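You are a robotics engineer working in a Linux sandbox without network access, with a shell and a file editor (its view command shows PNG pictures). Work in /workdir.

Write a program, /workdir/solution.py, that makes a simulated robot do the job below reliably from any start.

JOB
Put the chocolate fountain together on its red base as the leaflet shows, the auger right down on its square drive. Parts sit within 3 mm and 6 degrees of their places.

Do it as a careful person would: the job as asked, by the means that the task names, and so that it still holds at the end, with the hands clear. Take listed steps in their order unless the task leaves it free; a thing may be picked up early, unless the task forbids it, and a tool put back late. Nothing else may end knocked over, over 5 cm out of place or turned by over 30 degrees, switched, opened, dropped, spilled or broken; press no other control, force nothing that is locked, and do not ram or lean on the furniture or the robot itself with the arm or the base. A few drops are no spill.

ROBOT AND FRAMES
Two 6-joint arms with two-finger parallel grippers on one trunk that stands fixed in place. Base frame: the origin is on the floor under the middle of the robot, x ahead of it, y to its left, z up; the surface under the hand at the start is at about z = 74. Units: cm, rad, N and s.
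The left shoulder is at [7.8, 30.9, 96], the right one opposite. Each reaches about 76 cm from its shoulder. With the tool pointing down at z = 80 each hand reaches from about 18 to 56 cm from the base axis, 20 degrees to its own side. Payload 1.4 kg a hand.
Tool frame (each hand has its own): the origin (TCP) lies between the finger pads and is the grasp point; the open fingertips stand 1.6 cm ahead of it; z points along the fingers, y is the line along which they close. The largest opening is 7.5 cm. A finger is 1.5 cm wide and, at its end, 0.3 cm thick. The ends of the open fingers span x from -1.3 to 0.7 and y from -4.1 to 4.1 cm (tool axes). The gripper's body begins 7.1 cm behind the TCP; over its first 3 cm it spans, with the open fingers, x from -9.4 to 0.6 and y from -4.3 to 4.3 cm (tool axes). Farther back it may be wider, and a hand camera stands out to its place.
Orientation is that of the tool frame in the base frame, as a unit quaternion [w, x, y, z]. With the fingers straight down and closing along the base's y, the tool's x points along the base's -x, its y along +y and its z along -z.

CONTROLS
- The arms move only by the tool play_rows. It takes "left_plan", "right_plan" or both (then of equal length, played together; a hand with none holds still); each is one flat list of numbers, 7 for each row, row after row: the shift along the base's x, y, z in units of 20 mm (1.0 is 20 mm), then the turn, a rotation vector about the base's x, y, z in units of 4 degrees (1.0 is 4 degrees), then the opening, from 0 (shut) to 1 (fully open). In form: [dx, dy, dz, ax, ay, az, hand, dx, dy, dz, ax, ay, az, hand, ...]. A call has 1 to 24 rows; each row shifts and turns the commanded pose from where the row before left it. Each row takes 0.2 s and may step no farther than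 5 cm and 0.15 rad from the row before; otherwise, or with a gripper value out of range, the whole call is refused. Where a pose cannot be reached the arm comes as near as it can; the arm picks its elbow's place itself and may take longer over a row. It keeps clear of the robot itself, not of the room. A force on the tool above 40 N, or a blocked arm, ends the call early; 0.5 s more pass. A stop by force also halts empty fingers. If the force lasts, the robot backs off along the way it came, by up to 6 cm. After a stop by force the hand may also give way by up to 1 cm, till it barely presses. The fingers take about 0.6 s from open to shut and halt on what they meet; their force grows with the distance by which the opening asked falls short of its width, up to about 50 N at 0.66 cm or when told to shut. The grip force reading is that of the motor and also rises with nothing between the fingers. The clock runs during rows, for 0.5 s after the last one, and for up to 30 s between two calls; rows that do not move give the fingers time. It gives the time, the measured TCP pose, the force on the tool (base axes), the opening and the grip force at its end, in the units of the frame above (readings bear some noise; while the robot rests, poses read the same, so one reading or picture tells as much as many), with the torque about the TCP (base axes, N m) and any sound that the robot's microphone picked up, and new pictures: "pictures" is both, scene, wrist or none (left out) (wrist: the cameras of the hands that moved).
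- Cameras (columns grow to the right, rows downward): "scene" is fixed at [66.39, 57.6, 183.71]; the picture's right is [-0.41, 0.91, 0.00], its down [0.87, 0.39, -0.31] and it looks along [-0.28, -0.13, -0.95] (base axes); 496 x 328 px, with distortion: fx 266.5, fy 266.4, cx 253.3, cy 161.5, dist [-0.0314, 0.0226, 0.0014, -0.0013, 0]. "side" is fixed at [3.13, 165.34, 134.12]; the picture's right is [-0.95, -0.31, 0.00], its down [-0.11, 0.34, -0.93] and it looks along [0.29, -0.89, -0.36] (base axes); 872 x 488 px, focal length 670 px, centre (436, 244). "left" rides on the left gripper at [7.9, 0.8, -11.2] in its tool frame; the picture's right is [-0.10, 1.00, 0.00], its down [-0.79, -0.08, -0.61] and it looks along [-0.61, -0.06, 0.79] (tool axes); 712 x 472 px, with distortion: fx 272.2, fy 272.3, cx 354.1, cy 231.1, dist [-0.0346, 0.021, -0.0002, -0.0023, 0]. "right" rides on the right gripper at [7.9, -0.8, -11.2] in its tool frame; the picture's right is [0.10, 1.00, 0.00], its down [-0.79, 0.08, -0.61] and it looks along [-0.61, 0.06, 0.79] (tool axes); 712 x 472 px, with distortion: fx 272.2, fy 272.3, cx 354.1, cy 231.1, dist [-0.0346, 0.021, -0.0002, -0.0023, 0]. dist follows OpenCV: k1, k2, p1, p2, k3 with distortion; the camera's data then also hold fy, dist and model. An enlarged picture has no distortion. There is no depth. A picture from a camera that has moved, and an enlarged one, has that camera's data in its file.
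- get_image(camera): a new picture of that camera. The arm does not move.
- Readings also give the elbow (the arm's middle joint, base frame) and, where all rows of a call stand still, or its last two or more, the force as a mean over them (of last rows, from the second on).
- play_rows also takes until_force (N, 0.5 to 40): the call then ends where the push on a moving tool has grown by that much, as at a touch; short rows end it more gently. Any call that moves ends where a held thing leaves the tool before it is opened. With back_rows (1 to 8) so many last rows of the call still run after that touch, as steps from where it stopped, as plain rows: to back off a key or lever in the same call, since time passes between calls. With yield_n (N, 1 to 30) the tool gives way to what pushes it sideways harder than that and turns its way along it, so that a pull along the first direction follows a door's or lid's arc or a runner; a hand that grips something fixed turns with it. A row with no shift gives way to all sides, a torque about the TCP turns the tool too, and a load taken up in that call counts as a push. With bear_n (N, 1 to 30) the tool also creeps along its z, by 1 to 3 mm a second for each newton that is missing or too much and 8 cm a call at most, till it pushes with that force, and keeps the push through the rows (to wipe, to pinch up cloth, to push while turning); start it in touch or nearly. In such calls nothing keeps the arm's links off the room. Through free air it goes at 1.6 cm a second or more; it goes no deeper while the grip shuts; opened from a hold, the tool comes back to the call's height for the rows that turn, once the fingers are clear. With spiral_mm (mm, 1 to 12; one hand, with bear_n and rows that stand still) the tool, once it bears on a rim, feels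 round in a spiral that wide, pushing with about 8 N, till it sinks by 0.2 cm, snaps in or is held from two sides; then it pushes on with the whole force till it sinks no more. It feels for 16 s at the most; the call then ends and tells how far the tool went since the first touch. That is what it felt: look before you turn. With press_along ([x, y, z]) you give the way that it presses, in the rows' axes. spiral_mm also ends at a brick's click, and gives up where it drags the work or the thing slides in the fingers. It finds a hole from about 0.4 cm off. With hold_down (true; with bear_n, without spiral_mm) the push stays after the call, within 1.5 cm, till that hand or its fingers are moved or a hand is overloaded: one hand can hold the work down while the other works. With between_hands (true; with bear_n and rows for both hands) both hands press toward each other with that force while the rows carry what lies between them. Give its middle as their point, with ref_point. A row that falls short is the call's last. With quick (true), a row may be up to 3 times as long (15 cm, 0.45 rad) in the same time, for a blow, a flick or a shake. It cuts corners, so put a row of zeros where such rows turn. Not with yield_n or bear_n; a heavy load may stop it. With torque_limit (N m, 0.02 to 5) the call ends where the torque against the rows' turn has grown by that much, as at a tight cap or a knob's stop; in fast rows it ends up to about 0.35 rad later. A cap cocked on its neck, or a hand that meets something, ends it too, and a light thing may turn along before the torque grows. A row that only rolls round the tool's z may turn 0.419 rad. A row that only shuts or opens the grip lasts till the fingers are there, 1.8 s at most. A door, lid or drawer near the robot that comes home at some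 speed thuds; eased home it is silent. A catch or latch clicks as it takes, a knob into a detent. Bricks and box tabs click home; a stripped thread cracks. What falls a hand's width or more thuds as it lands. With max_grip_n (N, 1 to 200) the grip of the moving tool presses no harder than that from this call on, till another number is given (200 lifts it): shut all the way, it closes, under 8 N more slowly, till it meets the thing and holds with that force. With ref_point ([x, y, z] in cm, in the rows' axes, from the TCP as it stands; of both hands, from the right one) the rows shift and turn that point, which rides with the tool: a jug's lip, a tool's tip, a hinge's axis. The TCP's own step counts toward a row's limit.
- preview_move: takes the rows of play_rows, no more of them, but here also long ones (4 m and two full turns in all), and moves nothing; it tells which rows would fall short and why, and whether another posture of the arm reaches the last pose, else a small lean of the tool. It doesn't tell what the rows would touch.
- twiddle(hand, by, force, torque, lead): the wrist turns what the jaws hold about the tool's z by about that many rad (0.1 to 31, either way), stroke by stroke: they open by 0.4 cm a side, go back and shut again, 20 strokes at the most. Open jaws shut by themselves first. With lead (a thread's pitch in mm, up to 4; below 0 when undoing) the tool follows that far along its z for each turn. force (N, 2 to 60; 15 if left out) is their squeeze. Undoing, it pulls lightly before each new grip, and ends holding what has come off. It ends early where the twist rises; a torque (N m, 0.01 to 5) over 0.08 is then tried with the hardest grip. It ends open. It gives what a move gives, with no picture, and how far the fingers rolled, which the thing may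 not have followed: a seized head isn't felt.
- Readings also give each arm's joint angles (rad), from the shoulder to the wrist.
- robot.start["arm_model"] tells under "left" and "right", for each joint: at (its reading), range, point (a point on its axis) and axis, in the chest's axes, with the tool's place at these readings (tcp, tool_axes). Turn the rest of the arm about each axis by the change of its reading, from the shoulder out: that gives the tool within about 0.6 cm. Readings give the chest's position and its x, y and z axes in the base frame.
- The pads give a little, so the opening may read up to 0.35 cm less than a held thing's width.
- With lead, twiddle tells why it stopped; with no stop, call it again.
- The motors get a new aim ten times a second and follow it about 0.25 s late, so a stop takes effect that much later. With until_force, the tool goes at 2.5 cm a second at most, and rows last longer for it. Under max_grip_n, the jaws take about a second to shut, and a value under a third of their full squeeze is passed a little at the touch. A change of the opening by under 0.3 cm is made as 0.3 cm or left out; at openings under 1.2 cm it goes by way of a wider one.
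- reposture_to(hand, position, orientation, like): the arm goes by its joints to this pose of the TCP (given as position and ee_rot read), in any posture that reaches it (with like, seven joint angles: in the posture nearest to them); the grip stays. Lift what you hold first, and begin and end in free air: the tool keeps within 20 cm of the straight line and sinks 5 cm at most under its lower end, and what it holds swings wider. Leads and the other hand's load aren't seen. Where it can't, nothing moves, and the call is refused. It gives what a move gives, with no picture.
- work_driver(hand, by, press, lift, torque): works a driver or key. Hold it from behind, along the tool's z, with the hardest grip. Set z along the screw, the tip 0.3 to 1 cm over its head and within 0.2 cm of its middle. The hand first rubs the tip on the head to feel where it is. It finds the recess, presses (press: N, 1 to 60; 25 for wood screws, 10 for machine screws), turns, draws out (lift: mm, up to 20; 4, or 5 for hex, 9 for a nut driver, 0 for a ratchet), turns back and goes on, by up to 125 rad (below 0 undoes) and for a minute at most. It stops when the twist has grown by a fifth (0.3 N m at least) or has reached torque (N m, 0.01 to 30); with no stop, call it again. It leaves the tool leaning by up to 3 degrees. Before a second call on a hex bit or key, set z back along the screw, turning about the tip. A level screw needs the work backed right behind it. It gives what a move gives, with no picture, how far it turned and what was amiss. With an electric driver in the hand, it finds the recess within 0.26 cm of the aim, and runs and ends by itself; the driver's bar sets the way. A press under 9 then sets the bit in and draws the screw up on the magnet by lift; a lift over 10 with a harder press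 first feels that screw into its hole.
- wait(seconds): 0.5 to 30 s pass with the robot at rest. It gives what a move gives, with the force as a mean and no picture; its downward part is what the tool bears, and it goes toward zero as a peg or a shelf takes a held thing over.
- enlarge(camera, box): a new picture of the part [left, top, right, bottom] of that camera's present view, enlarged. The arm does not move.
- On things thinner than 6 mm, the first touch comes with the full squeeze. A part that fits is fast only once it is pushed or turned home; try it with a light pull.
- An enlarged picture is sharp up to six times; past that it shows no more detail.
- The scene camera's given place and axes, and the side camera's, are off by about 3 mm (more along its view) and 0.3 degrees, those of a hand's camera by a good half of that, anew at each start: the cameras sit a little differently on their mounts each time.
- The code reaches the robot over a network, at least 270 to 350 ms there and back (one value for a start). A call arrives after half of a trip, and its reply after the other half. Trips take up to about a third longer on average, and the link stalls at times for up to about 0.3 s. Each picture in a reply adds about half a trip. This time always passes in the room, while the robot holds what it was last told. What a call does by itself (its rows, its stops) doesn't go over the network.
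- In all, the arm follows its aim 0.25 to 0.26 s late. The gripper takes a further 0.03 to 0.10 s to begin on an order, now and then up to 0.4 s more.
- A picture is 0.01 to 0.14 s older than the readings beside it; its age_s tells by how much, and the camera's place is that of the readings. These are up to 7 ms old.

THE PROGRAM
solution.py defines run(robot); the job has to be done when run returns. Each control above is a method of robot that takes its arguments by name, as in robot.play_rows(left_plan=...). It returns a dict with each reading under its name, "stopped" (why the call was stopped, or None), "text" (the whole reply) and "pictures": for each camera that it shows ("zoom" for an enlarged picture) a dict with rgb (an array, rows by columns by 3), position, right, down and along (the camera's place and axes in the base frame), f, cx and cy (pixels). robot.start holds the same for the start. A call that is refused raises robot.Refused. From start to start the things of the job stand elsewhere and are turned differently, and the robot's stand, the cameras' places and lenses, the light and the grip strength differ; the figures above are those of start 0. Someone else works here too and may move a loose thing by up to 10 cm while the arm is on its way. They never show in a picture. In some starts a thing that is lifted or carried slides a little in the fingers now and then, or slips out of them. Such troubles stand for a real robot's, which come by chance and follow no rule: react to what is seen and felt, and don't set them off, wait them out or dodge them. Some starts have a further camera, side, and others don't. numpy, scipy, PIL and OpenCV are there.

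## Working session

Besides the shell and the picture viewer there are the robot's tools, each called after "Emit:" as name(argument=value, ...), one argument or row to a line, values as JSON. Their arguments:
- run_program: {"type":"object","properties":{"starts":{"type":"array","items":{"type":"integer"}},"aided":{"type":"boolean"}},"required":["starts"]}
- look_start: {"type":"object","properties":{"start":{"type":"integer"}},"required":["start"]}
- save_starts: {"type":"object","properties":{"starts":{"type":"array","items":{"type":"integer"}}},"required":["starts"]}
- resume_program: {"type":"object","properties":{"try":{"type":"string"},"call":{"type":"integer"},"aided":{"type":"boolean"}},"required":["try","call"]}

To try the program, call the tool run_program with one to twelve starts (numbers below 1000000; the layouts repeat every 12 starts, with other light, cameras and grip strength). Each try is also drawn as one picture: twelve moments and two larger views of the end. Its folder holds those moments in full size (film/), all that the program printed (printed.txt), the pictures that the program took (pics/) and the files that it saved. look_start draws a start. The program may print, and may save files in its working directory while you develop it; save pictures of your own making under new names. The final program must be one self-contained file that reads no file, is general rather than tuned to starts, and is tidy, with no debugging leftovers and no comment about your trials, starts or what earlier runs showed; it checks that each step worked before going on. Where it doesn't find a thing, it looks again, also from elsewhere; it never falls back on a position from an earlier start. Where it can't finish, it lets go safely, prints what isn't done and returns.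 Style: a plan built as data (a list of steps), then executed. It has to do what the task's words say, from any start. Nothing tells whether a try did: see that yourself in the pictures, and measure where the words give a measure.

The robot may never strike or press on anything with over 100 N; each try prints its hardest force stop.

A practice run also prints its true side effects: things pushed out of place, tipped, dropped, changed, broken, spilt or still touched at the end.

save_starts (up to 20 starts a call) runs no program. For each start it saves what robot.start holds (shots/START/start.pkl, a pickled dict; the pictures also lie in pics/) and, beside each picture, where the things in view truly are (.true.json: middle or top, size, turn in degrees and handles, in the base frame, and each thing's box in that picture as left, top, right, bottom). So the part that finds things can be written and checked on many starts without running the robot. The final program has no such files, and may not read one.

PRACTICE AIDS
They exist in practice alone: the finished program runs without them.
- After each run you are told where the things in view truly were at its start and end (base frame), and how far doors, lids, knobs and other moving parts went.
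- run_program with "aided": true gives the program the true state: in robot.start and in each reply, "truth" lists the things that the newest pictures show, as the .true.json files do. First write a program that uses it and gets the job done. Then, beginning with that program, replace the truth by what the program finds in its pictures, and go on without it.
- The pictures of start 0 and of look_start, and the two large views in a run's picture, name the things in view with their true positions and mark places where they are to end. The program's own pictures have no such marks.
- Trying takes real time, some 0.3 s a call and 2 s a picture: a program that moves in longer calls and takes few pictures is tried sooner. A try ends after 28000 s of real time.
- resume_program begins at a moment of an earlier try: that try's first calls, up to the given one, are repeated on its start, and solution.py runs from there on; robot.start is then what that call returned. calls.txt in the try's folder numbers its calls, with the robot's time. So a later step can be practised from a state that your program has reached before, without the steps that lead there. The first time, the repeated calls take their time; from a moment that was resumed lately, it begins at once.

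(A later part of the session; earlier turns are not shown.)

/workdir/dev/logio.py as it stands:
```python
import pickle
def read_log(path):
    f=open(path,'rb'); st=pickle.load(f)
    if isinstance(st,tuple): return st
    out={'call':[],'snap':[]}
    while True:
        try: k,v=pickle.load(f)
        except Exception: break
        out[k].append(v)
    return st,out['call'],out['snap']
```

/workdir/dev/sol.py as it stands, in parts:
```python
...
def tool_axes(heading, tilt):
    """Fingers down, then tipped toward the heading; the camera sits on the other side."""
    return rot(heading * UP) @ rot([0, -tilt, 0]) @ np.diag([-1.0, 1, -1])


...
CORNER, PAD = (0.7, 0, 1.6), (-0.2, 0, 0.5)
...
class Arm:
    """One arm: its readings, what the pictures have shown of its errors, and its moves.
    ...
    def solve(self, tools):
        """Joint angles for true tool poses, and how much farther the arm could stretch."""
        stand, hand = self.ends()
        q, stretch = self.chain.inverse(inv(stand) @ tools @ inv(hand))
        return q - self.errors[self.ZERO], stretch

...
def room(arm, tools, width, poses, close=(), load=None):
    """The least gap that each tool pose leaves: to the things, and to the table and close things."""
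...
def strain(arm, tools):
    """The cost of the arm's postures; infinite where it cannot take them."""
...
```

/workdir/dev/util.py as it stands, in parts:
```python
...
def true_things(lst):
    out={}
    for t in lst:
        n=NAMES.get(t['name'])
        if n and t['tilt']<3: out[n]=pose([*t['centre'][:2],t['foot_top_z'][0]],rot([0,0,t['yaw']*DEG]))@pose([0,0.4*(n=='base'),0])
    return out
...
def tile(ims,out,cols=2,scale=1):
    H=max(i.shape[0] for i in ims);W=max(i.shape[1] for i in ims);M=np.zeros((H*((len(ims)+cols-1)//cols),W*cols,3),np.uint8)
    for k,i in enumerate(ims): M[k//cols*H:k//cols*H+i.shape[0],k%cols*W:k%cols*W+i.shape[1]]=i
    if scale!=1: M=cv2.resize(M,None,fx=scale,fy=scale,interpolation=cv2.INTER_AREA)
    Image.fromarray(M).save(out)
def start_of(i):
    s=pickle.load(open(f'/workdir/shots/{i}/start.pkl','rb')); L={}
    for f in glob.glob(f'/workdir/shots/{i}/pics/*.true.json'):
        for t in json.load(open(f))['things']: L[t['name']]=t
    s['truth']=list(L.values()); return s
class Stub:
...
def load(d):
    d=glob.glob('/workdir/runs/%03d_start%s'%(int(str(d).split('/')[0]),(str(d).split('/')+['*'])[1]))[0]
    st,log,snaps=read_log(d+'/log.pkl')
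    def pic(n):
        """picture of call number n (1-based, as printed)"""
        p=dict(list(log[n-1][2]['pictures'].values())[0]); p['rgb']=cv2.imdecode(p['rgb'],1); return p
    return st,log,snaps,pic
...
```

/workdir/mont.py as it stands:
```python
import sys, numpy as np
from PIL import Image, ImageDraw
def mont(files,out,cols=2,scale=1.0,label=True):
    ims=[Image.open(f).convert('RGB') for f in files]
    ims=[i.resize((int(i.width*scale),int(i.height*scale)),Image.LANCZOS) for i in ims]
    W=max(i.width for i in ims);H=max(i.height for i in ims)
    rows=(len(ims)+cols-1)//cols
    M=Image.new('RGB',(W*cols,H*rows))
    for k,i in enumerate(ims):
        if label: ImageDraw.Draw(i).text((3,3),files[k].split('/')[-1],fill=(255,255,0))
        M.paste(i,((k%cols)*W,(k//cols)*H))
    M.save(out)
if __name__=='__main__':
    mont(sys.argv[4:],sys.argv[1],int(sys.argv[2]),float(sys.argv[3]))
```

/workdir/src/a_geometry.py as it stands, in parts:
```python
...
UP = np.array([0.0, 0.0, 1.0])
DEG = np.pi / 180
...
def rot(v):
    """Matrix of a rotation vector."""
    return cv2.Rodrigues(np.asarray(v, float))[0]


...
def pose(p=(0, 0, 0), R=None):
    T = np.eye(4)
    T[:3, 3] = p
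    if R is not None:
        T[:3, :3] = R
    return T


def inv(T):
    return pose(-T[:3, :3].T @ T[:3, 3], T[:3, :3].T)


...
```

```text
crown: no hand can take the crown to its place
crown: no hand can take the crown to its place
crown: no hand can take the crown to its place
crown: no hand can take the crown to its place
crown: no hand can take the crown to its place
Not fitted: crown (too many setbacks)
park 381 t=690 right
real 1180s calls 384 cpu 61 {'play_rows': 883, 'get_image': 190, 'enlarge': 41}

start 9: the program ran to its end; ended at 520 s after 301 calls; force stops 0; side effects: none; picture: runs/016_start9/film.png
truly, at the start (base frame, cm): fountain base middle [40.2, 46.8, 79.1], turned -85.0 degrees; fountain bowl middle [38.3, 78.7, 76.1], turned -77.0 degrees; fountain auger middle [33.2, 16.6, 83.2], turned -91.0 degrees; fountain tower middle [31.0, 23.3, 82.7], turned -71.0 degrees; large fountain tier middle [52.9, 27.9, 75.6], turned -117.0 degrees; middle fountain tier middle [53.1, 9.6, 75.6], turned -76.0 degrees; small fountain tier middle [58.9, 50.2, 75.6], turned -63.0 degrees; fountain crown middle [58.2, 78.1, 75.3], turned 77.0 degrees; peg board middle [33.3, 21.6, 75.1], turned -91.0 degrees
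truly, at the end (base frame, cm): fountain base middle [40.2, 46.8, 79.1], turned -85.0 degrees; fountain bowl middle [40.7, 46.9, 83.1], turned -112.0 degrees; fountain auger middle [40.7, 46.8, 91.0], turned -85.0 degrees; fountain tower middle [40.7, 46.9, 89.1], turned 4.0 degrees; large fountain tier middle [40.8, 46.9, 86.9], turned -121.0 degrees; middle fountain tier middle [40.8, 46.9, 90.1], turned -21.0 degrees; small fountain tier middle [40.8, 46.9, 93.1], turned -103.0 degrees; fountain crown middle [40.8, 46.9, 97.1], turned 64.0 degrees
rr [0.0, -0.01, -0.06] 0.04deg crown:0.70/307
        carry 278 z2.60 miss [-1, 0, -6]
  look 279 l w5.19 [52.4, 73.3, 78.9] corr [-0.01, -0.0, 0.01] 0.01deg crown:0.78/281
      held crown off seat [12.24, 26.84, -19.69] moved [0.01, -0.03, -0.02] 0.4deg err[0.02, -0.15, 0.06] tilt 0.2/0 | err[-0.18, -0.09, 0.03]
seat 279 t=484 left crown
  look 281 l w5.19 [30.8, 42.3, 105.8] corr [-0.07, -0.02, 0.1] 0.08deg crown:0.76/281 small:0.87/194 bowl:0.85/119 middle:0.89/117 tower:0.74/62 large:0.75/47
      held crown off seat [-9.29, -4.26, 7.2] moved [0.02, 0.0, -0.01] 0.2deg err[-0.09, 0.04, 0.05] tilt 0.2/0 | err[-0.16, -0.09, 0.03]
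thread 282 t=494 left crown  25.2 0.4
  look 283 l w5.19 [39.9, 46.7, 103.3] corr [-0.03, 0.02, 0.01] 0.05deg crown:0.77/281 small:0.89/178 tower:0.68/90 auger:0.84/42
      held crown off seat [-0.29, 0.06, 4.74] moved [-0.03, -0.01, 0.01] 0.2deg err[-0.06, -0.02, 0.09] tilt 0.7/1 | err[-0.13, -0.1, 0.03]
        carry 284 z25.90 miss [0, 0, -2]
        carry 285 z24.60 miss [-2, -2, -1] *
thread 285 t=498 left crown  22.8 0.1
        carry 286 z24.40 miss [0, -1, 1]
  look 287 l w5.19 [40.1, 46.5, 101.4] corr [0.02, -0.02, -0.02] 0.02deg crown:0.76/281 small:0.87/232 tower:0.66/97 bowl:0.95/39
      held crown off seat [-0.01, -0.14, 2.81] moved [0.0, -0.0, 0.0] 0.1deg err[-0.1, -0.03, 0.07] tilt 0.2/0 | err[-0.14, -0.09, 0.03]
        carry 288 z23.90 miss [0, -1, -1]
        carry 289 z23.50 miss [0, -1, -1]
        carry 290 z23.15 miss [0, -1, -2]
        carry 291 z22.20 miss [0, 0, 0] *
  look 292 l w5.19 [40.1, 46.6, 99.0] corr [0.02, -0.01, -0.0] 0.01deg crown:0.73/268 small:0.86/324 bowl:0.87/76 middle:0.83/67
      held crown off seat [0.01, -0.03, 0.48] moved [-0.01, -0.0, 0.01] 0.2deg err[-0.09, -0.02, 0.03] tilt 0.2/0 | err[-0.14, -0.09, 0.03]
home 292 t=505 left crown 
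        carry 293 z21.90 miss [1, 0, -2] *
        carry 294 z21.50 miss [2, 0, 2] *
  look 295 l w5.19 [40.2, 46.6, 98.6] corr [-0.01, 0.0, 0.02] 0.04deg crown:0.74/266 small:0.86/327 bowl:0.87/80 middle:0.79/74 auger:0.00/0
      held crown off seat [0.12, 0.04, 0.02] moved [-0.02, -0.01, -0.0] 0.4deg err[-0.08, -0.05, -0.03] tilt 0.2/0 | err[-0.13, -0.08, 0.02]
inspect 298 t=514 left crown
  look 299 l w7.48 [39.3, 46.2, 104.8] corr [-0.01, 0.01, -0.04] 0.03deg crown:0.85/263 small:0.86/128 auger:0.76/36
   inspect 0.85 261 [ 0.01 -0.   -0.01] 0.2
park 299 t=514 left
real 950s calls 301 cpu 44 {'play_rows': 706, 'get_image': 180, 'enlarge': 17}

start 10: the program ran to its end; ended at 646 s after 375 calls; force stops 0; side effects: none; picture: runs/016_start10/film.png
truly, at the start (base frame, cm): fountain base middle [51.1, 6.9, 79.1], turned -136.0 degrees; fountain bowl middle [63.6, 27.8, 76.1], turned -84.0 degrees; fountain auger middle [26.9, -7.4, 83.2], turned -160.0 degrees; fountain tower middle [41.0, 17.0, 81.7], turned 178.0 degrees; large fountain tier middle [48.6, -17.8, 75.6], turned 52.0 degrees; middle fountain tier middle [36.9, -30.7, 75.6], turned 127.0 degrees; small fountain tier middle [63.9, -3.8, 75.6], turned 174.0 degrees; fountain crown middle [73.0, 8.0, 75.3], turned -134.0 degrees; peg board middle [31.6, -5.7, 75.1], turned -160.0 degrees
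truly, at the end (base frame, cm): fountain base middle [51.1, 6.9, 79.1], turned -136.0 degrees; fountain bowl middle [51.4, 6.6, 83.1], turned -109.0 degrees; fountain auger middle [51.4, 6.6, 91.0], turned -138.0 degrees; fountain tower middle [51.5, 6.6, 89.1], turned 172.0 degrees; large fountain tier middle [51.5, 6.6, 86.9], turned 72.0 degrees; middle fountain tier middle [51.5, 6.6, 90.1], turned 158.0 degrees; small fountain tier middle [51.5, 6.6, 93.1], turned 164.0 degrees; fountain crown middle [51.6, 6.6, 97.1], turned -143.0 degrees; leaflet middle [-1.5, -93.2, 87.3], turned -135.0 degrees; barrel seal middle [-21.6, -54.8, 74.2], turned -135.0 degrees
e:0.88/111 tower:0.73/63 large:0.81/43
      held crown off seat [-8.99, 4.73, 7.36] moved [-0.02, 0.0, 0.01] 0.2deg err[-0.39, -0.32, 0.03] tilt 0.2/0 | err[-0.39, -0.35, 0.02]
thread 349 t=608 left crown  25.2 0.4
  look 350 l w5.2 [50.3, 6.7, 102.9] corr [0.01, 0.0, -0.01] 0.03deg crown:0.78/282 small:0.91/196 tower:0.70/91 auger:0.83/36 bowl:0.95/30
      held crown off seat [-0.44, 0.19, 4.45] moved [0.01, -0.01, -0.0] 0.1deg err[-0.41, -0.39, 0.03] tilt 1.6/1 | err[-0.38, -0.34, 0.03]
        carry 351 z25.93 miss [-2, 1, -1]
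        carry 352 z24.63 miss [-1, 0, 0] *
thread 352 t=611 left crown  22.8 0.1
        carry 353 z24.43 miss [-1, 0, 1]
  look 354 l w5.2 [50.6, 6.5, 101.3] corr [0.0, -0.02, 0.01] 0.01deg crown:0.78/283 small:0.87/239 tower:0.67/98 bowl:0.88/36
      held crown off seat [-0.1, -0.04, 2.83] moved [-0.0, 0.0, 0.0] 0.1deg err[-0.41, -0.29, 0.01] tilt 0.1/0 | err[-0.39, -0.33, 0.03]
        carry 355 z23.93 miss [1, 0, -2]
        carry 356 z23.53 miss [0, 0, -1]
        carry 357 z23.18 miss [-1, -1, 3]
        carry 358 z24.73 miss [3, -1, 1]
        carry 359 z24.43 miss [1, 0, 0]
  look 360 l w5.2 [50.8, 6.6, 101.2] corr [0.01, 0.01, -0.01] 0.01deg crown:0.78/282 small:0.90/241 tower:0.71/99 bowl:0.92/36
      held crown off seat [0.09, -0.01, 2.73] moved [0.01, -0.0, -0.0] 0.0deg err[-0.4, -0.37, 0.0] tilt 0.1/0 | err[-0.39, -0.32, 0.03]
        carry 361 z23.93 miss [-1, 0, 2]
        carry 362 z23.53 miss [-1, 1, -1]
        carry 363 z23.18 miss [1, 0, -1]
        carry 364 z22.23 miss [0, 0, 1] *
  look 365 l w5.2 [50.6, 6.5, 99.1] corr [-0.01, -0.0, -0.02] 0.02deg crown:0.75/271 small:0.85/326 bowl:0.90/75 middle:0.86/67
      held crown off seat [-0.02, -0.01, 0.59] moved [-0.01, 0.01, 0.0] 0.0deg err[-0.42, -0.37, 0.07] tilt 0.2/0 | err[-0.39, -0.32, 0.02]
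home 365 t=625 left crown 
        carry 366 z21.93 miss [-1, 1, -1] *
        carry 367 z21.53 miss [0, 1, 1] *
  look 368 l w5.2 [50.7, 6.6, 98.5] corr [0.01, -0.01, 0.03] 0.02deg crown:0.75/267 small:0.85/329 bowl:0.87/87 middle:0.85/81 auger:0.00/0
      held crown off seat [0.02, 0.06, -0.01] moved [-0.01, 0.01, 0.0] 0.0deg err[-0.39, -0.3, -0.03] tilt 0.2/0 | err[-0.4, -0.32, 0.02]
inspect 371 t=634 left crown
  look 372 l w7.51 [49.9, 7.1, 105.2] corr [-0.03, 0.0, 0.0] 0.03deg crown:0.78/261 small:0.89/113 auger:0.90/32
   inspect 0.78 262 [0.01 0.01 0.  ] 0.2
park 372 t=634 left
real 1105s calls 375 cpu 51 {'play_rows': 839, 'get_image': 194, 'enlarge': 18}

start 11: the program ran to its end; ended at 511 s after 304 calls; force stops 0; side effects: none; picture: runs/016_start11/film.png
truly, at the start (base frame, cm): fountain base middle [53.6, 8.4, 79.1], turned 137.0 degrees; fountain bowl middle [69.0, 24.9, 76.1], turned -146.0 degrees; fountain auger middle [24.4, -9.0, 83.2], turned -134.0 degrees; fountain tower middle [34.1, 10.3, 81.7], turned -176.0 degrees; large fountain tier middle [51.6, -16.4, 75.6], turned -138.0 degrees; middle fountain tier middle [40.1, -26.7, 75.6], turned -126.0 degrees; small fountain tier middle [64.3, -7.7, 75.6], turned -155.0 degrees; fountain crown middle [71.4, 0.7, 75.3], turned -75.0 degrees; peg board middle [27.9, -5.4, 75.1], turned -134.0 degrees
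truly, at the end (base frame, cm): fountain base middle [56.6, 12.6, 79.1], turned 139.0 degrees; fountain bowl middle [56.4, 12.3, 83.1], turned -161.0 degrees; fountain auger middle [56.3, 12.3, 91.0], turned -137.0 degrees; fountain tower middle [56.4, 12.3, 89.1], turned -166.0 degrees; large fountain tier middle [56.5, 12.3, 86.9], turned -113.0 degrees; middle fountain tier middle [56.5, 12.3, 90.1], turned -86.0 degrees; small fountain tier middle [56.5, 12.3, 93.1], turned -145.0 degrees; fountain crown middle [74.2, 1.3, 75.3], turned -57.0 degrees; leaflet middle [-1.5, -93.2, 87.3], turned -135.0 degrees; parts block middle [-21.6, -70.4, 75.5], turned -135.0 degrees
small off seat [-9.29, 3.17, 11.97] moved [0.01, -0.02, -0.02] 0.5deg err[0.02, 0.29, 0.01] tilt 0.3/1 | err[-0.21, 0.37, 0.02]
thread 281 t=472 left small  25.2 0.4
  look 282 l w3.91 [55.8, 13.0, 104.3] corr [-0.01, -0.01, 0.01] 0.04deg small:0.80/364 tower:0.73/114
      held small off seat [0.18, -0.02, 8.8] moved [-0.0, -0.0, 0.0] 0.0deg err[-0.08, 0.4, 0.04] tilt 0.4/0 | err[-0.21, 0.37, 0.02]
        carry 283 z25.94 miss [-1, 0, -1]
        carry 284 z24.64 miss [0, 0, 3] *
thread 284 t=476 left small  21.1 0.1
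        carry 285 z23.84 miss [0, 0, -3]
        carry 286 z22.74 miss [0, 1, -1]
  look 287 l w3.91 [55.6, 13.1, 100.5] corr [0.01, 0.02, -0.0] 0.01deg small:0.78/364 middle:0.91/168 tower:0.82/68
      held small off seat [-0.02, 0.11, 5.11] moved [-0.02, 0.02, 0.04] 0.5deg err[-0.11, 0.32, 0.05] tilt 0.4/0 | err[-0.22, 0.37, 0.03]
        carry 288 z22.24 miss [0, 1, -4]
        carry 289 z21.84 miss [1, 0, 3]
        carry 290 z21.49 miss [0, -1, 1]
        carry 291 z20.54 miss [0, -1, 0] *
  look 292 l w3.91 [55.6, 12.9, 98.5] corr [0.01, 0.02, 0.03] 0.01deg small:0.79/350 middle:0.84/240 bowl:0.90/54 tower:0.75/31 auger:0.00/0
      held small off seat [-0.0, -0.09, 3.06] moved [0.0, 0.0, -0.0] 0.1deg err[-0.18, 0.31, -0.0] tilt 0.1/0 | err[-0.22, 0.36, 0.03]
home 292 t=485 left small 
        carry 293 z19.64 miss [0, -1, 0] *
        carry 294 z18.69 miss [0, 0, -1] *
        carry 295 z17.74 miss [-1, -1, -1] *
        carry 296 z17.34 miss [1, -1, 2] *
  look 297 l w3.91 [55.7, 12.9, 95.4] corr [-0.0, 0.03, -0.02] 0.03deg small:0.79/310 middle:0.88/230 bowl:0.87/138 tower:0.87/51 large:0.92/50 auger:0.83/35
      held small off seat [0.09, -0.09, -0.02] moved [-0.01, 0.0, 0.01] 0.1deg err[-0.19, 0.32, 0.02] tilt 0.6/1 | err[-0.23, 0.36, 0.03]
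inspect 300 t=499 left small
  look 301 l w6.31 [55.0, 13.1, 102.4] corr [-0.04, -0.01, 0.0] 0.03deg small:0.87/198 tower:0.72/96 auger:0.86/41
   inspect 0.87 198 [ 0.   -0.    0.02] 0.0
crown: no hand can take the crown to its place
crown: no hand can take the crown to its place
crown: no hand can take the crown to its place
crown: no hand can take the crown to its place
crown: no hand can take the crown to its place
crown: no hand can take the crown to its place
crown: no hand can take the crown to its place
crown: no hand can take the crown to its place
Not fitted: crown (too many setbacks)
park 301 t=499 left
real 888s calls 304 cpu 43 {'play_rows': 661, 'get_image': 160, 'enlarge': 19}
```

```bash
cd /workdir && tail -4 /tmp/mem.log; sort -k3 -n /tmp/mem.log | grep Mem | tail -1; for s in 0 2 6 7 8 11; do echo "== $s"; grep -v -E "^\s+(carry|look|held|hunt|inspect|drive)|^(thread|home|inspect)" runs/016_start$s/printed.txt | uniq | head -42 | cut -c1-150; done
```

```text
0.18 0.40 0.50 2/132 3722
06:58:32
Mem:            3984         366        3470          13         381        3618
0.11 0.36 0.48 2/129 3728
Mem:            3984        1392        2370          13         443        2591
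== 0
find 0 t=0 ['base', 'bowl', 'large', 'middle', 'small', 'board', 'auger', 'tower', 'crown']
park 0 t=0 left 95
park 2 t=7 right 95
slide 16 t=18 crown left t60 c2.6 touch(0.2, 0, 1.3) [50.63, 77.59, 74.0]
take 16 t=18 crown left t60 c2.6 touch(0.2, 0, 1.3)
take 39 t=67 bowl left t38 c1.5 touch(0.7, 0, 1.6)
seat 51 t=86 left bowl
find_drive 76 t=128 left 
take 77 t=128 auger left t32 c0.6 touch(-0.2, 0, 0.5)
seat 88 t=147 left auger
take 105 t=175 tower left t45 c1.3 touch(-0.2, 0, 0.5)
seat 116 t=194 left tower
   STOPPED 117 stopped in row 5 (left hand): the held thing left the tool; the commanded pose is now the measured one
tower: the tower is lost from sight
find 117 t=198 ['tower']
park 117 t=198 left 95
park 125 t=201 left 135
park 126 t=216 right 135
park 134 t=220 left 60
park 135 t=236 right 60
tower: cannot find: tower
find 143 t=240 ['tower']
park 150 t=240 left 135
park 151 t=270 right 135
park 159 t=274 left 60
park 160 t=291 right 60
tower: cannot find: tower
find 168 t=296 ['tower']
park 175 t=296 left 135
park 176 t=324 right 135
park 184 t=328 left 60
park 185 t=345 right 60
tower: cannot find: tower
find 193 t=350 ['tower']
park 200 t=350 left 135
park 201 t=379 right 135
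park 209 t=383 left 60
park 210 t=401 right 60
tower: cannot find: tower
find 218 t=406 ['tower']
park 225 t=406 left 135
park 226 t=435 right 135
== 2
find 0 t=0 ['base', 'bowl', 'large', 'middle', 'small', 'board', 'auger', 'tower', 'crown']
park 0 t=0 left 95
park 2 t=9 right 95
take 22 t=47 bowl left t38 c1.6 touch(0.7, 0, 1.6)
seat 32 t=64 left bowl
slide 54 t=98 crown left t60 c2.0 touch(0.2, 0, 1.3) [70.93, 14.66, 74.0]
take 54 t=98 crown left t60 c2.0 touch(0.2, 0, 1.3)
find_drive 75 t=134 left 
take 76 t=134 auger left t32 c0.6 touch(-0.2, 0, 0.5)
seat 86 t=150 left auger
tower: no hand can take the tower to its place
Not fitted: tower, large, middle, small, crown (too many setbacks)
park 102 t=174 left
real 333s calls 105 cpu 28 {'play_rows': 211, 'get_image': 67, 'enlarge': 26}
== 6
find 0 t=0 ['base', 'bowl', 'large', 'middle', 'small', 'board', 'auger', 'tower', 'crown']
park 0 t=0 left 95
park 2 t=7 right 95
take 21 t=38 bowl left t38 c1.7 touch(0.7, 0, 1.6)
seat 31 t=55 left bowl
slide 59 t=98 crown left t60 c4.5 touch(-0.39999999999999997, 0, 2.3440000000000003) [72.56, 16.5, 73.99]
take 59 t=98 crown left t60 c4.5 touch(-0.39999999999999997, 0, 2.3440000000000003)
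auger: the crown is not between the fingers
slide 78 t=127 crown left t60 c4.8 touch(-0.39999999999999997, 0, 2.3440000000000003) [72.56, 16.46, 74.0]
take 78 t=127 crown left t60 c4.8 touch(-0.39999999999999997, 0, 2.3440000000000003)
chase 81 t=130 crown  True
auger: the crown has been moved
find_drive 83 t=136 left 
take 84 t=136 auger left t32 c0.8 touch(-0.2, 0, 0.5)
seat 98 t=158 left auger
take 121 t=192 tower left t45 c0.8 touch(-0.2, 0, 0.5)
seat 131 t=211 left tower
park 165 t=266 left
take 172 t=291 large right t54 c1.1 touch(0.7, 0, 1.6)
seat 183 t=308 right large
take 210 t=352 middle left t45 c0.9 touch(0.7, 0, 1.6)
park 211 t=354 right
seat 227 t=394 left middle
take 252 t=434 small right t52 c1.7 touch(0.7, 0, 1.6)
park 253 t=437 left
seat 267 t=471 right small
crown: no hand can take the crown to its place
Not fitted: crown (too many setbacks)
park 307 t=529 right
real 921s calls 311 cpu 44 {'play_rows': 694, 'get_image': 157, 'enlarge': 22}
== 7
find 0 t=0 ['base', 'bowl', 'large', 'middle', 'small', 'board', 'auger', 'tower', 'crown']
park 0 t=0 left 95
park 2 t=10 right 95
take 19 t=40 bowl left t38 c1.6 touch(0.7, 0, 1.6)
seat 30 t=59 left bowl
slide 52 t=93 crown left t60 c7.3 touch(-0.8, 0, 3.04) [72.75, 19.18, 73.99]
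take 52 t=93 crown left t60 c7.3 touch(-0.8, 0, 3.04)
auger: the crown is not between the fingers
slide 66 t=118 crown left t60 c6.9 touch(-0.8, 0, 3.04) [72.73, 19.16, 74.0]
take 66 t=118 crown left t60 c6.9 touch(-0.8, 0, 3.04)
auger: the crown is not between the fingers
slide 79 t=137 crown left t60 c5.2 touch(-0.8, 0, 3.04) [72.67, 19.18, 74.0]
take 79 t=137 crown left t60 c5.2 touch(-0.8, 0, 3.04)
auger: the crown is not between the fingers
slide 89 t=153 crown left t60 c5.9 touch(-0.8, 0, 3.04) [72.68, 19.14, 74.0]
take 89 t=153 crown left t60 c5.9 touch(-0.8, 0, 3.04)
auger: the crown is not between the fingers
find_drive 102 t=175 left 
take 103 t=175 auger left t32 c0.9 touch(-0.2, 0, 0.5)
seat 114 t=194 left auger
slide 131 t=220 crown left t60 c7.6 touch(-0.8, 0, 3.04) [72.76, 19.13, 74.0]
take 131 t=220 crown left t60 c7.6 touch(-0.8, 0, 3.04)
chase 134 t=228 crown  True
tower: the crown has been moved
take 134 t=228 tower left t51 c0.9 touch(-0.2, 0, 0.5)
tower: the left arm finds no free way
take 135 t=231 tower left t51 c0.9 touch(-0.2, 0, 0.5)
tower: the left arm finds no free way
take 136 t=234 tower left t51 c0.9 touch(-0.2, 0, 0.5)
tower: the left arm finds no free way
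take 137 t=238 tower left t51 c0.9 touch(-0.2, 0, 0.5)
tower: the left arm finds no free way
take 138 t=241 tower left t51 c0.9 touch(-0.2, 0, 0.5)
tower: the left arm finds no free way
take 139 t=244 tower left t51 c0.9 touch(-0.2, 0, 0.5)
tower: the left arm finds no free way
take 140 t=248 tower left t51 c0.9 touch(-0.2, 0, 0.5)
tower: the left arm finds no free way
Not fitted: tower, large, middle, small, crown (too many setbacks)
park 141 t=251 left
real 448s calls 145 cpu 34 {'play_rows': 309, 'get_image': 85, 'enlarge': 17}
== 8
find 0 t=0 ['base', 'bowl', 'large', 'middle', 'small', 'board', 'auger', 'tower', 'crown']
park 0 t=0 left 95
park 2 t=9 right 95
take 27 t=53 bowl left t38 c1.6 touch(0.7, 0, 1.6)
seat 41 t=75 left bowl
chase 45 t=84 base  True
bowl: the base has been moved
seat 46 t=87 left bowl
find_drive 77 t=131 left 
take 78 t=131 auger left t40 c1.2 touch(-0.2, 0, 0.5)
seat 89 t=150 left auger
park 170 t=269 left
take 177 t=294 tower right t51 c1.8 touch(-0.2, 0, 0.5)
seat 194 t=319 right tower
take 224 t=370 large right t54 c0.8 touch(0.7, 0, 1.6)
seat 235 t=389 right large
take 270 t=446 middle left t45 c1.0 touch(0.7, 0, 1.6)
park 271 t=448 right
seat 285 t=485 left middle
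   STOPPED 286 stopped in row 5 (left hand): the held thing left the tool; the commanded pose is now the measured one
middle: the middle is lost from sight
find 286 t=488 ['middle']
park 286 t=488 left 95
take 291 t=501 middle left t45 c0.9 touch(0.7, 0, 1.6)
seat 303 t=528 left middle
take 328 t=570 small right t60 c3.3 touch(0.7, 0, 1.6)
park 329 t=572 left
   STOPPED 341 stopped in row 7 (right hand): the held thing left the tool; the commanded pose is now the measured one
small: the small is lost from sight
find 341 t=608 ['small']
park 341 t=608 right 95
take 346 t=624 small right t60 c3.3 touch(0.7, 0, 1.6)
seat 358 t=652 right small
crown: no hand can take the crown to its place
Not fitted: crown (too many setbacks)
park 381 t=690 right
real 1180s calls 384 cpu 61 {'play_rows': 883, 'get_image': 190, 'enlarge': 41}
== 11
find 0 t=0 ['base', 'bowl', 'large', 'middle', 'small', 'board', 'auger', 'tower', 'crown']
park 0 t=0 left 95
park 2 t=7 right 95
slide 17 t=16 crown right t60 c4.3 touch(0.2, 0, 1.3) [68.66, 1.09, 74.0]
take 17 t=16 crown right t60 c4.3 touch(0.2, 0, 1.3)
chase 21 t=39 base  False
bowl: the base has been moved
slide 21 t=39 crown right t60 c3.3 touch(-0.09999999999999998, 0, 1.822) [68.82, 0.21, 74.0]
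take 21 t=39 crown right t60 c3.3 touch(-0.09999999999999998, 0, 1.822)
bowl: the crown is not between the fingers
slide 41 t=70 crown right t60 c4.1 touch(-0.09999999999999998, 0, 1.822) [68.76, 1.09, 74.0]
take 41 t=70 crown right t60 c4.1 touch(-0.09999999999999998, 0, 1.822)
chase 44 t=73 crown  True
bowl: the crown has been moved
park 44 t=73 right
take 52 t=101 bowl left t38 c1.9 touch(0.7, 0, 1.6)
seat 67 t=123 left bowl
find_drive 91 t=161 left 
take 92 t=161 auger left t40 c1.2 touch(-0.2, 0, 0.5)
seat 106 t=184 left auger
take 137 t=228 tower left t51 c1.2 touch(-0.2, 0, 0.5)
seat 148 t=246 left tower
take 184 t=305 large left t54 c0.9 touch(0.7, 0, 1.6)
seat 198 t=329 left large
take 225 t=375 middle left t52 c1.2 touch(0.7, 0, 1.6)
seat 240 t=400 left middle
take 266 t=442 small left t52 c1.7 touch(0.7, 0, 1.6)
seat 278 t=462 left small
crown: no hand can take the crown to its place
Not fitted: crown (too many setbacks)
park 301 t=499 left
real 888s calls 304 cpu 43 {'play_rows': 661, 'get_image': 160, 'enlarge': 19}
```

```bash
cd /workdir/dev && cat > an22.py <<'E'
from util import *
run=sys.argv[1]; st,log,snaps,pic=load(run)
ims=[cv2.resize(pic(int(n))['rgb'],None,fx=1000/pic(int(n))['rgb'].shape[1],fy=1000/pic(int(n))['rgb'].shape[1],interpolation=cv2.INTER_CUBIC) for n in sys.argv[2:]]
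tile(ims,'/tmp/a.png',2 if len(ims)>1 else 1)
E
python3 an22.py 16/0 116 119; sed -n '/^take 105/,/^park 125/p' ../runs/016_start0/printed.txt | cut -c1-260
```

```text
take 105 t=175 tower left t45 c1.3 touch(-0.2, 0, 0.5)
  look 108 l w5.98 [22.9, 52.2, 91.1] corr [-0.03, 0.13, 0.09] 0.49deg bowl:0.71/380 tower:0.72/313
  look 110 l w5.98 [22.7, 52.8, 87.0] corr [-0.0, -0.01, -0.03] 0.11deg bowl:0.74/401 tower:0.79/329 base:0.74/37
  look 113 l w5.98 [22.5, 53.0, 84.7] corr [-0.0, -0.01, -0.03] 0.03deg bowl:0.73/371 tower:0.76/347 base:0.77/52
        carry 115 z2.57 miss [-2, -5, -3]
  look 116 l w3.67 [22.5, 52.7, 86.9] corr [-0.01, -0.01, 0.0] 0.05deg tower:0.81/323 bowl:0.71/395 base:0.78/39
      held tower off seat [-16.38, 0.44, -7.17] moved [-0.47, 0.01, -2.0] 1.4deg err[-0.41, 0.78, 0.02] tilt 2.4/2 | err[-0.4, 0.7, -0.0]
seat 116 t=194 left tower
   STOPPED 117 stopped in row 5 (left hand): the held thing left the tool; the commanded pose is now the measured one
tower: the tower is lost from sight
find 117 t=198 ['tower']
park 117 t=198 left 95
  hunt 125 tower False 23.2s [([72.0, 59.0], np.float64(0.49)), ([2.0, 47.0], np.float64(0.25)), ([62.0, -39.0], np.float64(0.37)), ([90.0, 53.0], np.float64(0.39)), ([6.0, -49.0], np.float64(0.27)), ([86.0, 50.0], np.float64(0.31))] 
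park 125 t=201 left 135
```

View /tmp/a.png

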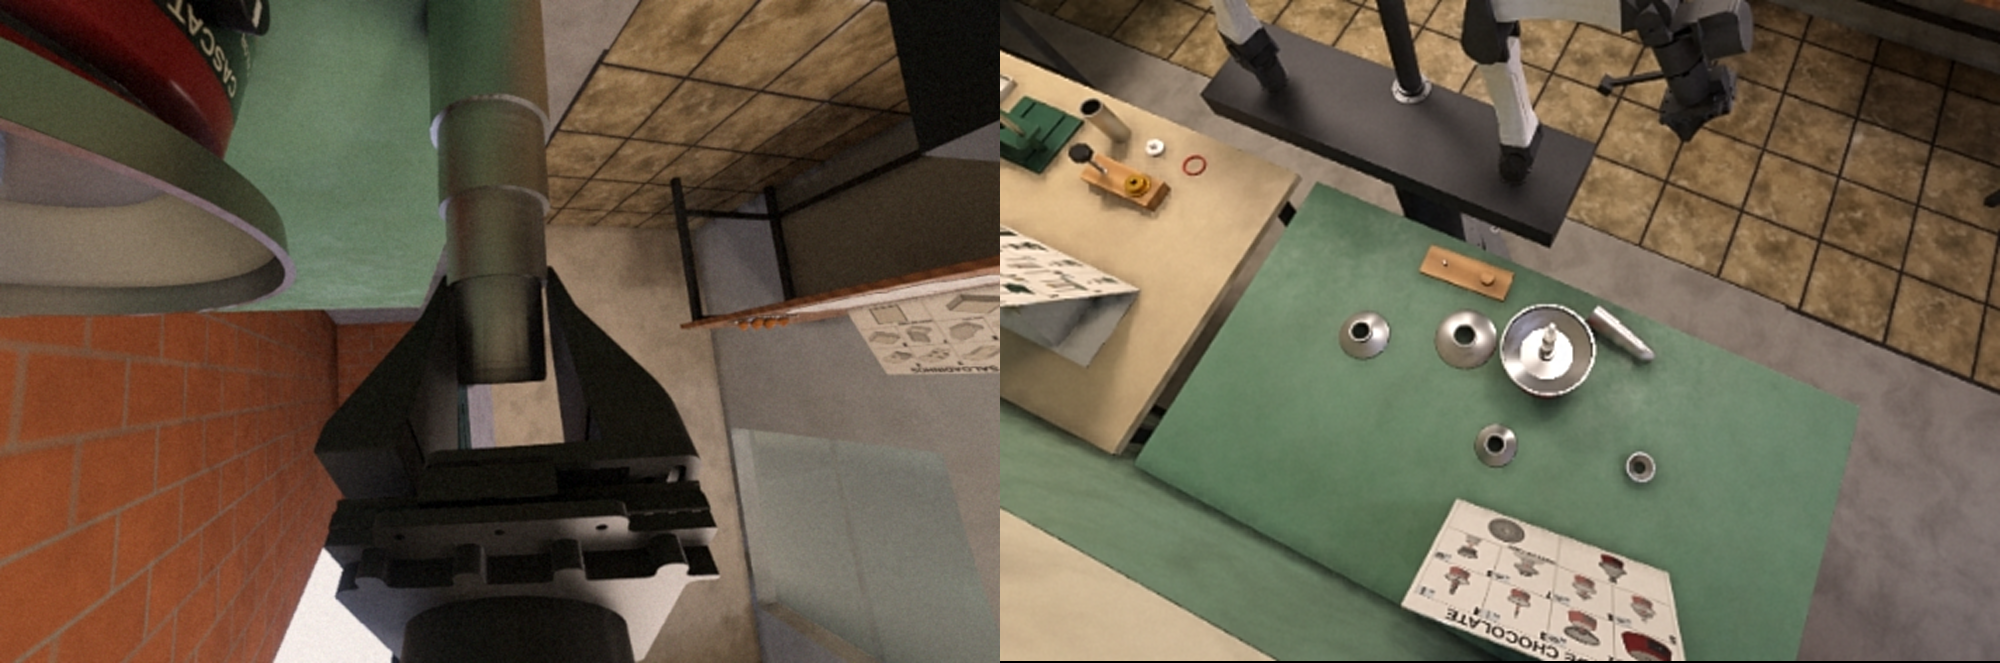

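```bash
cd /workdir/dev && cat > an23.py <<'E'
from util import *
st=start_of(7); a=Arm(Stub(st),'left'); c=a.chain
print(c.hub,c.links,c.grip,c.limits,c.signs)
def reach(R0,touch,z):
    best=None
    for yw in np.arange(-40,41,4):
        rs=np.arange(55,85,.1)
        T=np.array([pose(c.hub*[1,1,0]+[r,0,z],rot(yw*DEG*UP)@R0)@pose(np.negative(touch)) for r in rs])
        ok=np.isfinite(strain(a,T))
        if ok.any():
            i=np.flatnonzero(ok)[-1]
            if best is None or rs[i]>best[0]: best=(round(rs[i],1),yw,a.solve(T[i])[0].round(2),T[i])
    return best
for t in (45,50,55,60,65,70):
    b=reach(tool_axes(0,t*DEG),(0.2,0,1.3),76.7); print('pinch',t,b[:3],room(a,b[3][None],7.5,{})[1])
for t in (35,45,50,55,60,65,70):
  for s in (1,-1):
    b=reach(tool_axes(0,t*DEG)@rot(s*90*DEG*UP),(0,0,1.6),76.0); print('rim',t,s,b[:3],room(a,b[3][None],2,{})[1])
for g in (25,32,40,48,56):
  for an in (0,15,25,35):
    T=pose([0,0,14.9],tool_axes(0,g*DEG))@pose(np.negative(PAD)); foot=inv(T)[:3,3]
    b=reach(tool_axes(0,(g+an)*DEG),foot,75.5); print('rake',g,an,b[:2])
for i in range(12):
    s=start_of(i); P=true_things(s['truth'])
    print(i,{n:[round(float(np.hypot(*(T[:2,3]-[7.8,y]))),1) for y in (30.9,-30.9)] for n,T in P.items() if n in('crown','small','bowl','auger')})
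E
python3 an23.py
```

```text
[ 6.01 30.01 96.01] [[ 2.    0.    0.  ]
 [ 0.   -0.   26.41]
 [24.5   0.    6.  ]
 [ 7.4  -0.   -0.  ]] [ 4.4  -0.   16.63] [[-2.58 -1.54  0.03 -1.54  0.03 -2.06]
 [ 3.02  2.06  3.05  1.54  3.11  2.06]] [-1.  1.  1.  1.  1. -1.]
pinch 45 (np.float64(68.0), np.int64(4), array([[0.01, 1.45, 0.42, 0.49, 1.63, 0.06]])) [2.27]
pinch 50 (np.float64(69.9), np.int64(0), array([[-0.  ,  1.48,  0.4 ,  0.39,  1.57, -0.  ]])) [2.25]
pinch 55 (np.float64(71.5), np.int64(4), array([[0.01, 1.51, 0.41, 0.27, 1.64, 0.05]])) [1.67]
pinch 60 (np.float64(73.0), np.int64(0), array([[-0.  ,  1.54,  0.41,  0.14,  1.57, -0.  ]])) [0.29]
pinch 65 (np.float64(74.2), np.int64(4), array([[0.02, 1.57, 0.42, 0.02, 1.65, 0.04]])) [-1.09]
pinch 70 (np.float64(75.3), np.int64(0), array([[-0.  ,  1.62,  0.4 , -0.1 ,  1.57, -0.  ]])) [-2.45]
rim 35 1 (np.float64(68.8), np.int64(-16), array([[ 0.02,  1.46,  0.42,  0.66,  1.43, -1.78]])) [1.28]
rim 35 -1 (np.float64(68.8), np.int64(20), array([[-0.01,  1.46,  0.43,  0.67,  1.76,  1.85]])) [1.28]
rim 45 1 (np.float64(72.1), np.int64(-12), array([[ 0.03,  1.52,  0.41,  0.43,  1.44, -1.7 ]])) [1.09]
rim 45 -1 (np.float64(72.1), np.int64(20), array([[0.  , 1.52, 0.41, 0.46, 1.82, 1.83]])) [1.09]
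rim 50 1 (np.float64(73.5), np.int64(-12), array([[ 0.02,  1.55,  0.41,  0.31,  1.43, -1.69]])) [1.]
rim 50 -1 (np.float64(73.5), np.int64(20), array([[0.01, 1.56, 0.39, 0.35, 1.84, 1.81]])) [1.]
rim 55 1 (np.float64(74.7), np.int64(-12), array([[ 0.02,  1.59,  0.41,  0.19,  1.42, -1.68]])) [0.92]
rim 55 -1 (np.float64(74.7), np.int64(16), array([[-0.  ,  1.58,  0.42,  0.19,  1.8 ,  1.73]])) [0.92]
rim 60 1 (np.float64(75.7), np.int64(-12), array([[ 0.02,  1.63,  0.39,  0.07,  1.4 , -1.67]])) [0.84]
rim 60 -1 (np.float64(75.7), np.int64(16), array([[0.  , 1.63, 0.4 , 0.08, 1.81, 1.71]])) [0.84]
rim 65 1 (np.float64(76.4), np.int64(-12), array([[ 0.01,  1.67,  0.4 , -0.06,  1.39, -1.65]])) [0.77]
rim 65 -1 (np.float64(76.4), np.int64(16), array([[ 0.01,  1.67,  0.4 , -0.05,  1.83,  1.69]])) [0.77]
rim 70 1 (np.float64(76.8), np.int64(-12), array([[ 0.01,  1.7 ,  0.41, -0.19,  1.39, -1.64]])) [0.71]
rim 70 -1 (np.float64(76.8), np.int64(16), array([[ 0.01,  1.7 ,  0.42, -0.19,  1.84,  1.67]])) [0.71]
rake 25 0 (np.float64(56.6), np.int64(4))
rake 25 15 (np.float64(67.5), np.int64(0))
rake 25 25 (np.float64(74.4), np.int64(0))
rake 25 35 (np.float64(80.6), np.int64(0))
rake 32 0 (np.float64(59.8), np.int64(4))
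rake 32 15 (np.float64(70.5), np.int64(4))
rake 32 25 (np.float64(77.0), np.int64(4))
rake 32 35 (np.float64(82.7), np.int64(0))
rake 40 0 (np.float64(63.5), np.int64(0))
rake 40 15 (np.float64(73.7), np.int64(0))
rake 40 25 (np.float64(79.7), np.int64(0))
rake 40 35 (np.float64(84.5), np.int64(4))
rake 48 0 (np.float64(66.9), np.int64(4))
rake 48 15 (np.float64(76.5), np.int64(0))
rake 48 25 (np.float64(81.8), np.int64(0))
rake 48 35 (np.float64(84.9), np.int64(12))
rake 56 0 (np.float64(70.1), np.int64(0))
rake 56 15 (np.float64(78.8), np.int64(0))
rake 56 25 (np.float64(83.3), np.int64(0))
rake 56 35 (np.float64(84.9), np.int64(16))
0 {'bowl': [50.3, 107.4], 'auger': [21.0, 57.4], 'small': [53.8, 95.1], 'crown': [69.0, 122.9]}
1 {'bowl': [47.3, 105.7], 'auger': [26.7, 50.9], 'small': [53.2, 101.5], 'crown': [47.4, 85.7]}
2 {'bowl': [56.9, 80.5], 'auger': [42.0, 27.2], 'small': [67.5, 61.4], 'crown': [71.3, 79.8]}
3 {'bowl': [59.1, 81.4], 'auger': [40.9, 30.9], 'small': [69.7, 63.2], 'crown': [70.5, 73.8]}
4 {'bowl': [46.3, 104.0], 'auger': [25.7, 52.2], 'small': [55.8, 99.8], 'crown': [64.7, 113.9]}
5 {'bowl': [56.5, 79.3], 'auger': [43.3, 28.0], 'small': [67.6, 75.1], 'crown': [62.7, 58.6]}
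6 {'bowl': [59.8, 84.4], 'auger': [42.1, 31.9], 'small': [69.4, 64.2], 'crown': [72.4, 82.1]}
7 {'bowl': [57.7, 83.2], 'auger': [40.8, 30.8], 'small': [68.7, 68.4], 'crown': [72.8, 87.8]}
8 {'bowl': [57.9, 83.5], 'auger': [41.9, 31.4], 'small': [67.2, 69.7], 'crown': [72.9, 87.8]}
9 {'bowl': [56.7, 113.8], 'auger': [29.1, 53.9], 'small': [54.6, 95.9], 'crown': [69.1, 120.1]}
10 {'bowl': [55.9, 81.0], 'auger': [42.8, 30.3], 'small': [66.0, 62.3], 'crown': [69.1, 75.9]}
11 {'bowl': [61.5, 82.8], 'auger': [43.2, 27.5], 'small': [68.4, 61.1], 'crown': [70.4, 71.0]}
```

```bash
cd /workdir; sed -n '/^slide 21/,/^park 44/p' runs/016_start11/printed.txt | cut -c1-200; sed -n '/^slide 59/,/^find_drive/p' runs/016_start6/printed.txt | cut -c1-200; ls runs/016_start11/*.jpg | head -20; python3 mont.py /tmp/a.png 2 0.9 runs/016_start11/look003[0-9].jpg runs/016_start11/look004[0-4].jpg
```

```text
slide 21 t=39 crown right t60 c3.3 touch(-0.09999999999999998, 0, 1.822) [68.82, 0.21, 74.0]
take 21 t=39 crown right t60 c3.3 touch(-0.09999999999999998, 0, 1.822)
  look 23 r w7.5 [54.0, -1.3, 90.9] corr [-0.07, 0.05, -0.02] 0.09deg bowl:0.78/340 small:0.87/210 base:0.86/176 crown:0.76/132
  look 25 r w7.5 [57.7, -9.6, 91.4] corr [-0.03, -0.23, 0.24] 0.47deg bowl:0.77/244 small:0.88/187 base:0.83/135 crown:0.80/131
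  look 28 r w7.5 [68.8, 0.0, 83.5] corr [0.15, 0.03, -0.15] 0.25deg crown:0.83/262 bowl:0.73/243 base:0.71/64
  look 30 r w7.5 [69.2, 0.3, 79.7] corr [0.01, -0.0, -0.02] 0.06deg small:0.68/311 crown:0.67/279 bowl:0.73/213 base:0.87/36
  look 35 r w7.5 [69.8, 0.5, 77.7] corr [0.06, 0.03, 0.1] 0.28deg small:0.62/223 crown:0.74/145 bowl:0.59/98 base:0.87/38
bowl: the crown is not between the fingers
slide 41 t=70 crown right t60 c4.1 touch(-0.09999999999999998, 0, 1.822) [68.76, 1.09, 74.0]
take 41 t=70 crown right t60 c4.1 touch(-0.09999999999999998, 0, 1.822)
  look 44 r w7.47 [68.3, -0.5, 82.6] corr [-0.1, 0.04, -0.06] 0.18deg crown:0.23/252 bowl:0.74/250 base:0.76/86 small:0.97/83
chase 44 t=73 crown  True
  hunt 44 crown True 0.7s [([74.0, 2.0], np.float64(0.74))] err[-0.17, 0.39, 0.04] tilt 0.0/0
bowl: the crown has been moved
park 44 t=73 right
slide 59 t=98 crown left t60 c4.5 touch(-0.39999999999999997, 0, 2.3440000000000003) [72.56, 16.5, 73.99]
take 59 t=98 crown left t60 c4.5 touch(-0.39999999999999997, 0, 2.3440000000000003)
  look 62 l w7.48 [74.8, 12.9, 84.6] corr [0.0, 0.18, -0.13] 0.13deg crown:0.65/247 small:0.86/32
  look 64 l w7.48 [75.6, 12.8, 80.3] corr [-0.03, -0.05, -0.02] 0.09deg crown:0.58/269 small:0.66/34
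  look 69 l w7.48 [75.5, 12.9, 77.0] corr [-0.04, -0.0, 0.08] 0.07deg crown:0.72/138 small:0.63/47
  look 73 l w7.48 [75.7, 12.6, 77.4] corr [-0.08, -0.07, -0.12] 0.08deg crown:0.67/141 small:0.58/40
auger: the crown is not between the fingers
slide 78 t=127 crown left t60 c4.8 touch(-0.39999999999999997, 0, 2.3440000000000003) [72.56, 16.46, 74.0]
take 78 t=127 crown left t60 c4.8 touch(-0.39999999999999997, 0, 2.3440000000000003)
  look 81 l w7.5 [74.7, 13.0, 84.2] corr [-0.02, -0.03, 0.07] 0.06deg crown:0.22/248 small:0.81/35
chase 81 t=130 crown  True
  hunt 81 crown True 0.4s [([79.0, 11.0], np.float64(0.64)), ([85.0, 7.0], np.float64(0.38)), ([87.0, 10.0], np.float64(0.32))] err[0.09, -0.14, 0.05] tilt 0.0/0
auger: the crown has been moved
  look 83 l w7.5 [50.7, 10.6, 91.7] corr [-0.01, 0.03, -0.02] 0.05deg bowl:0.71/429 large:0.75/239 small:0.56/51
find_drive 83 t=136 left 
runs/016_start11/look0021.jpg
runs/016_start11/look0023.jpg
runs/016_start11/look0025.jpg
runs/016_start11/look0028.jpg
runs/016_start11/look0030.jpg
runs/016_start11/look0035.jpg
runs/016_start11/look0044.jpg
runs/016_start11/look0050.jpg
runs/016_start11/look0052.jpg
runs/016_start11/look0055.jpg
runs/016_start11/look0057.jpg
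runs/016_start11/look0061.jpg
runs/016_start11/look0067.jpg
runs/016_start11/look0069.jpg
runs/016_start11/look0071.jpg
runs/016_start11/look0076.jpg
runs/016_start11/look0081.jpg
runs/016_start11/look0085.jpg
runs/016_start11/look0089.jpg
runs/016_start11/look0091.jpg
```

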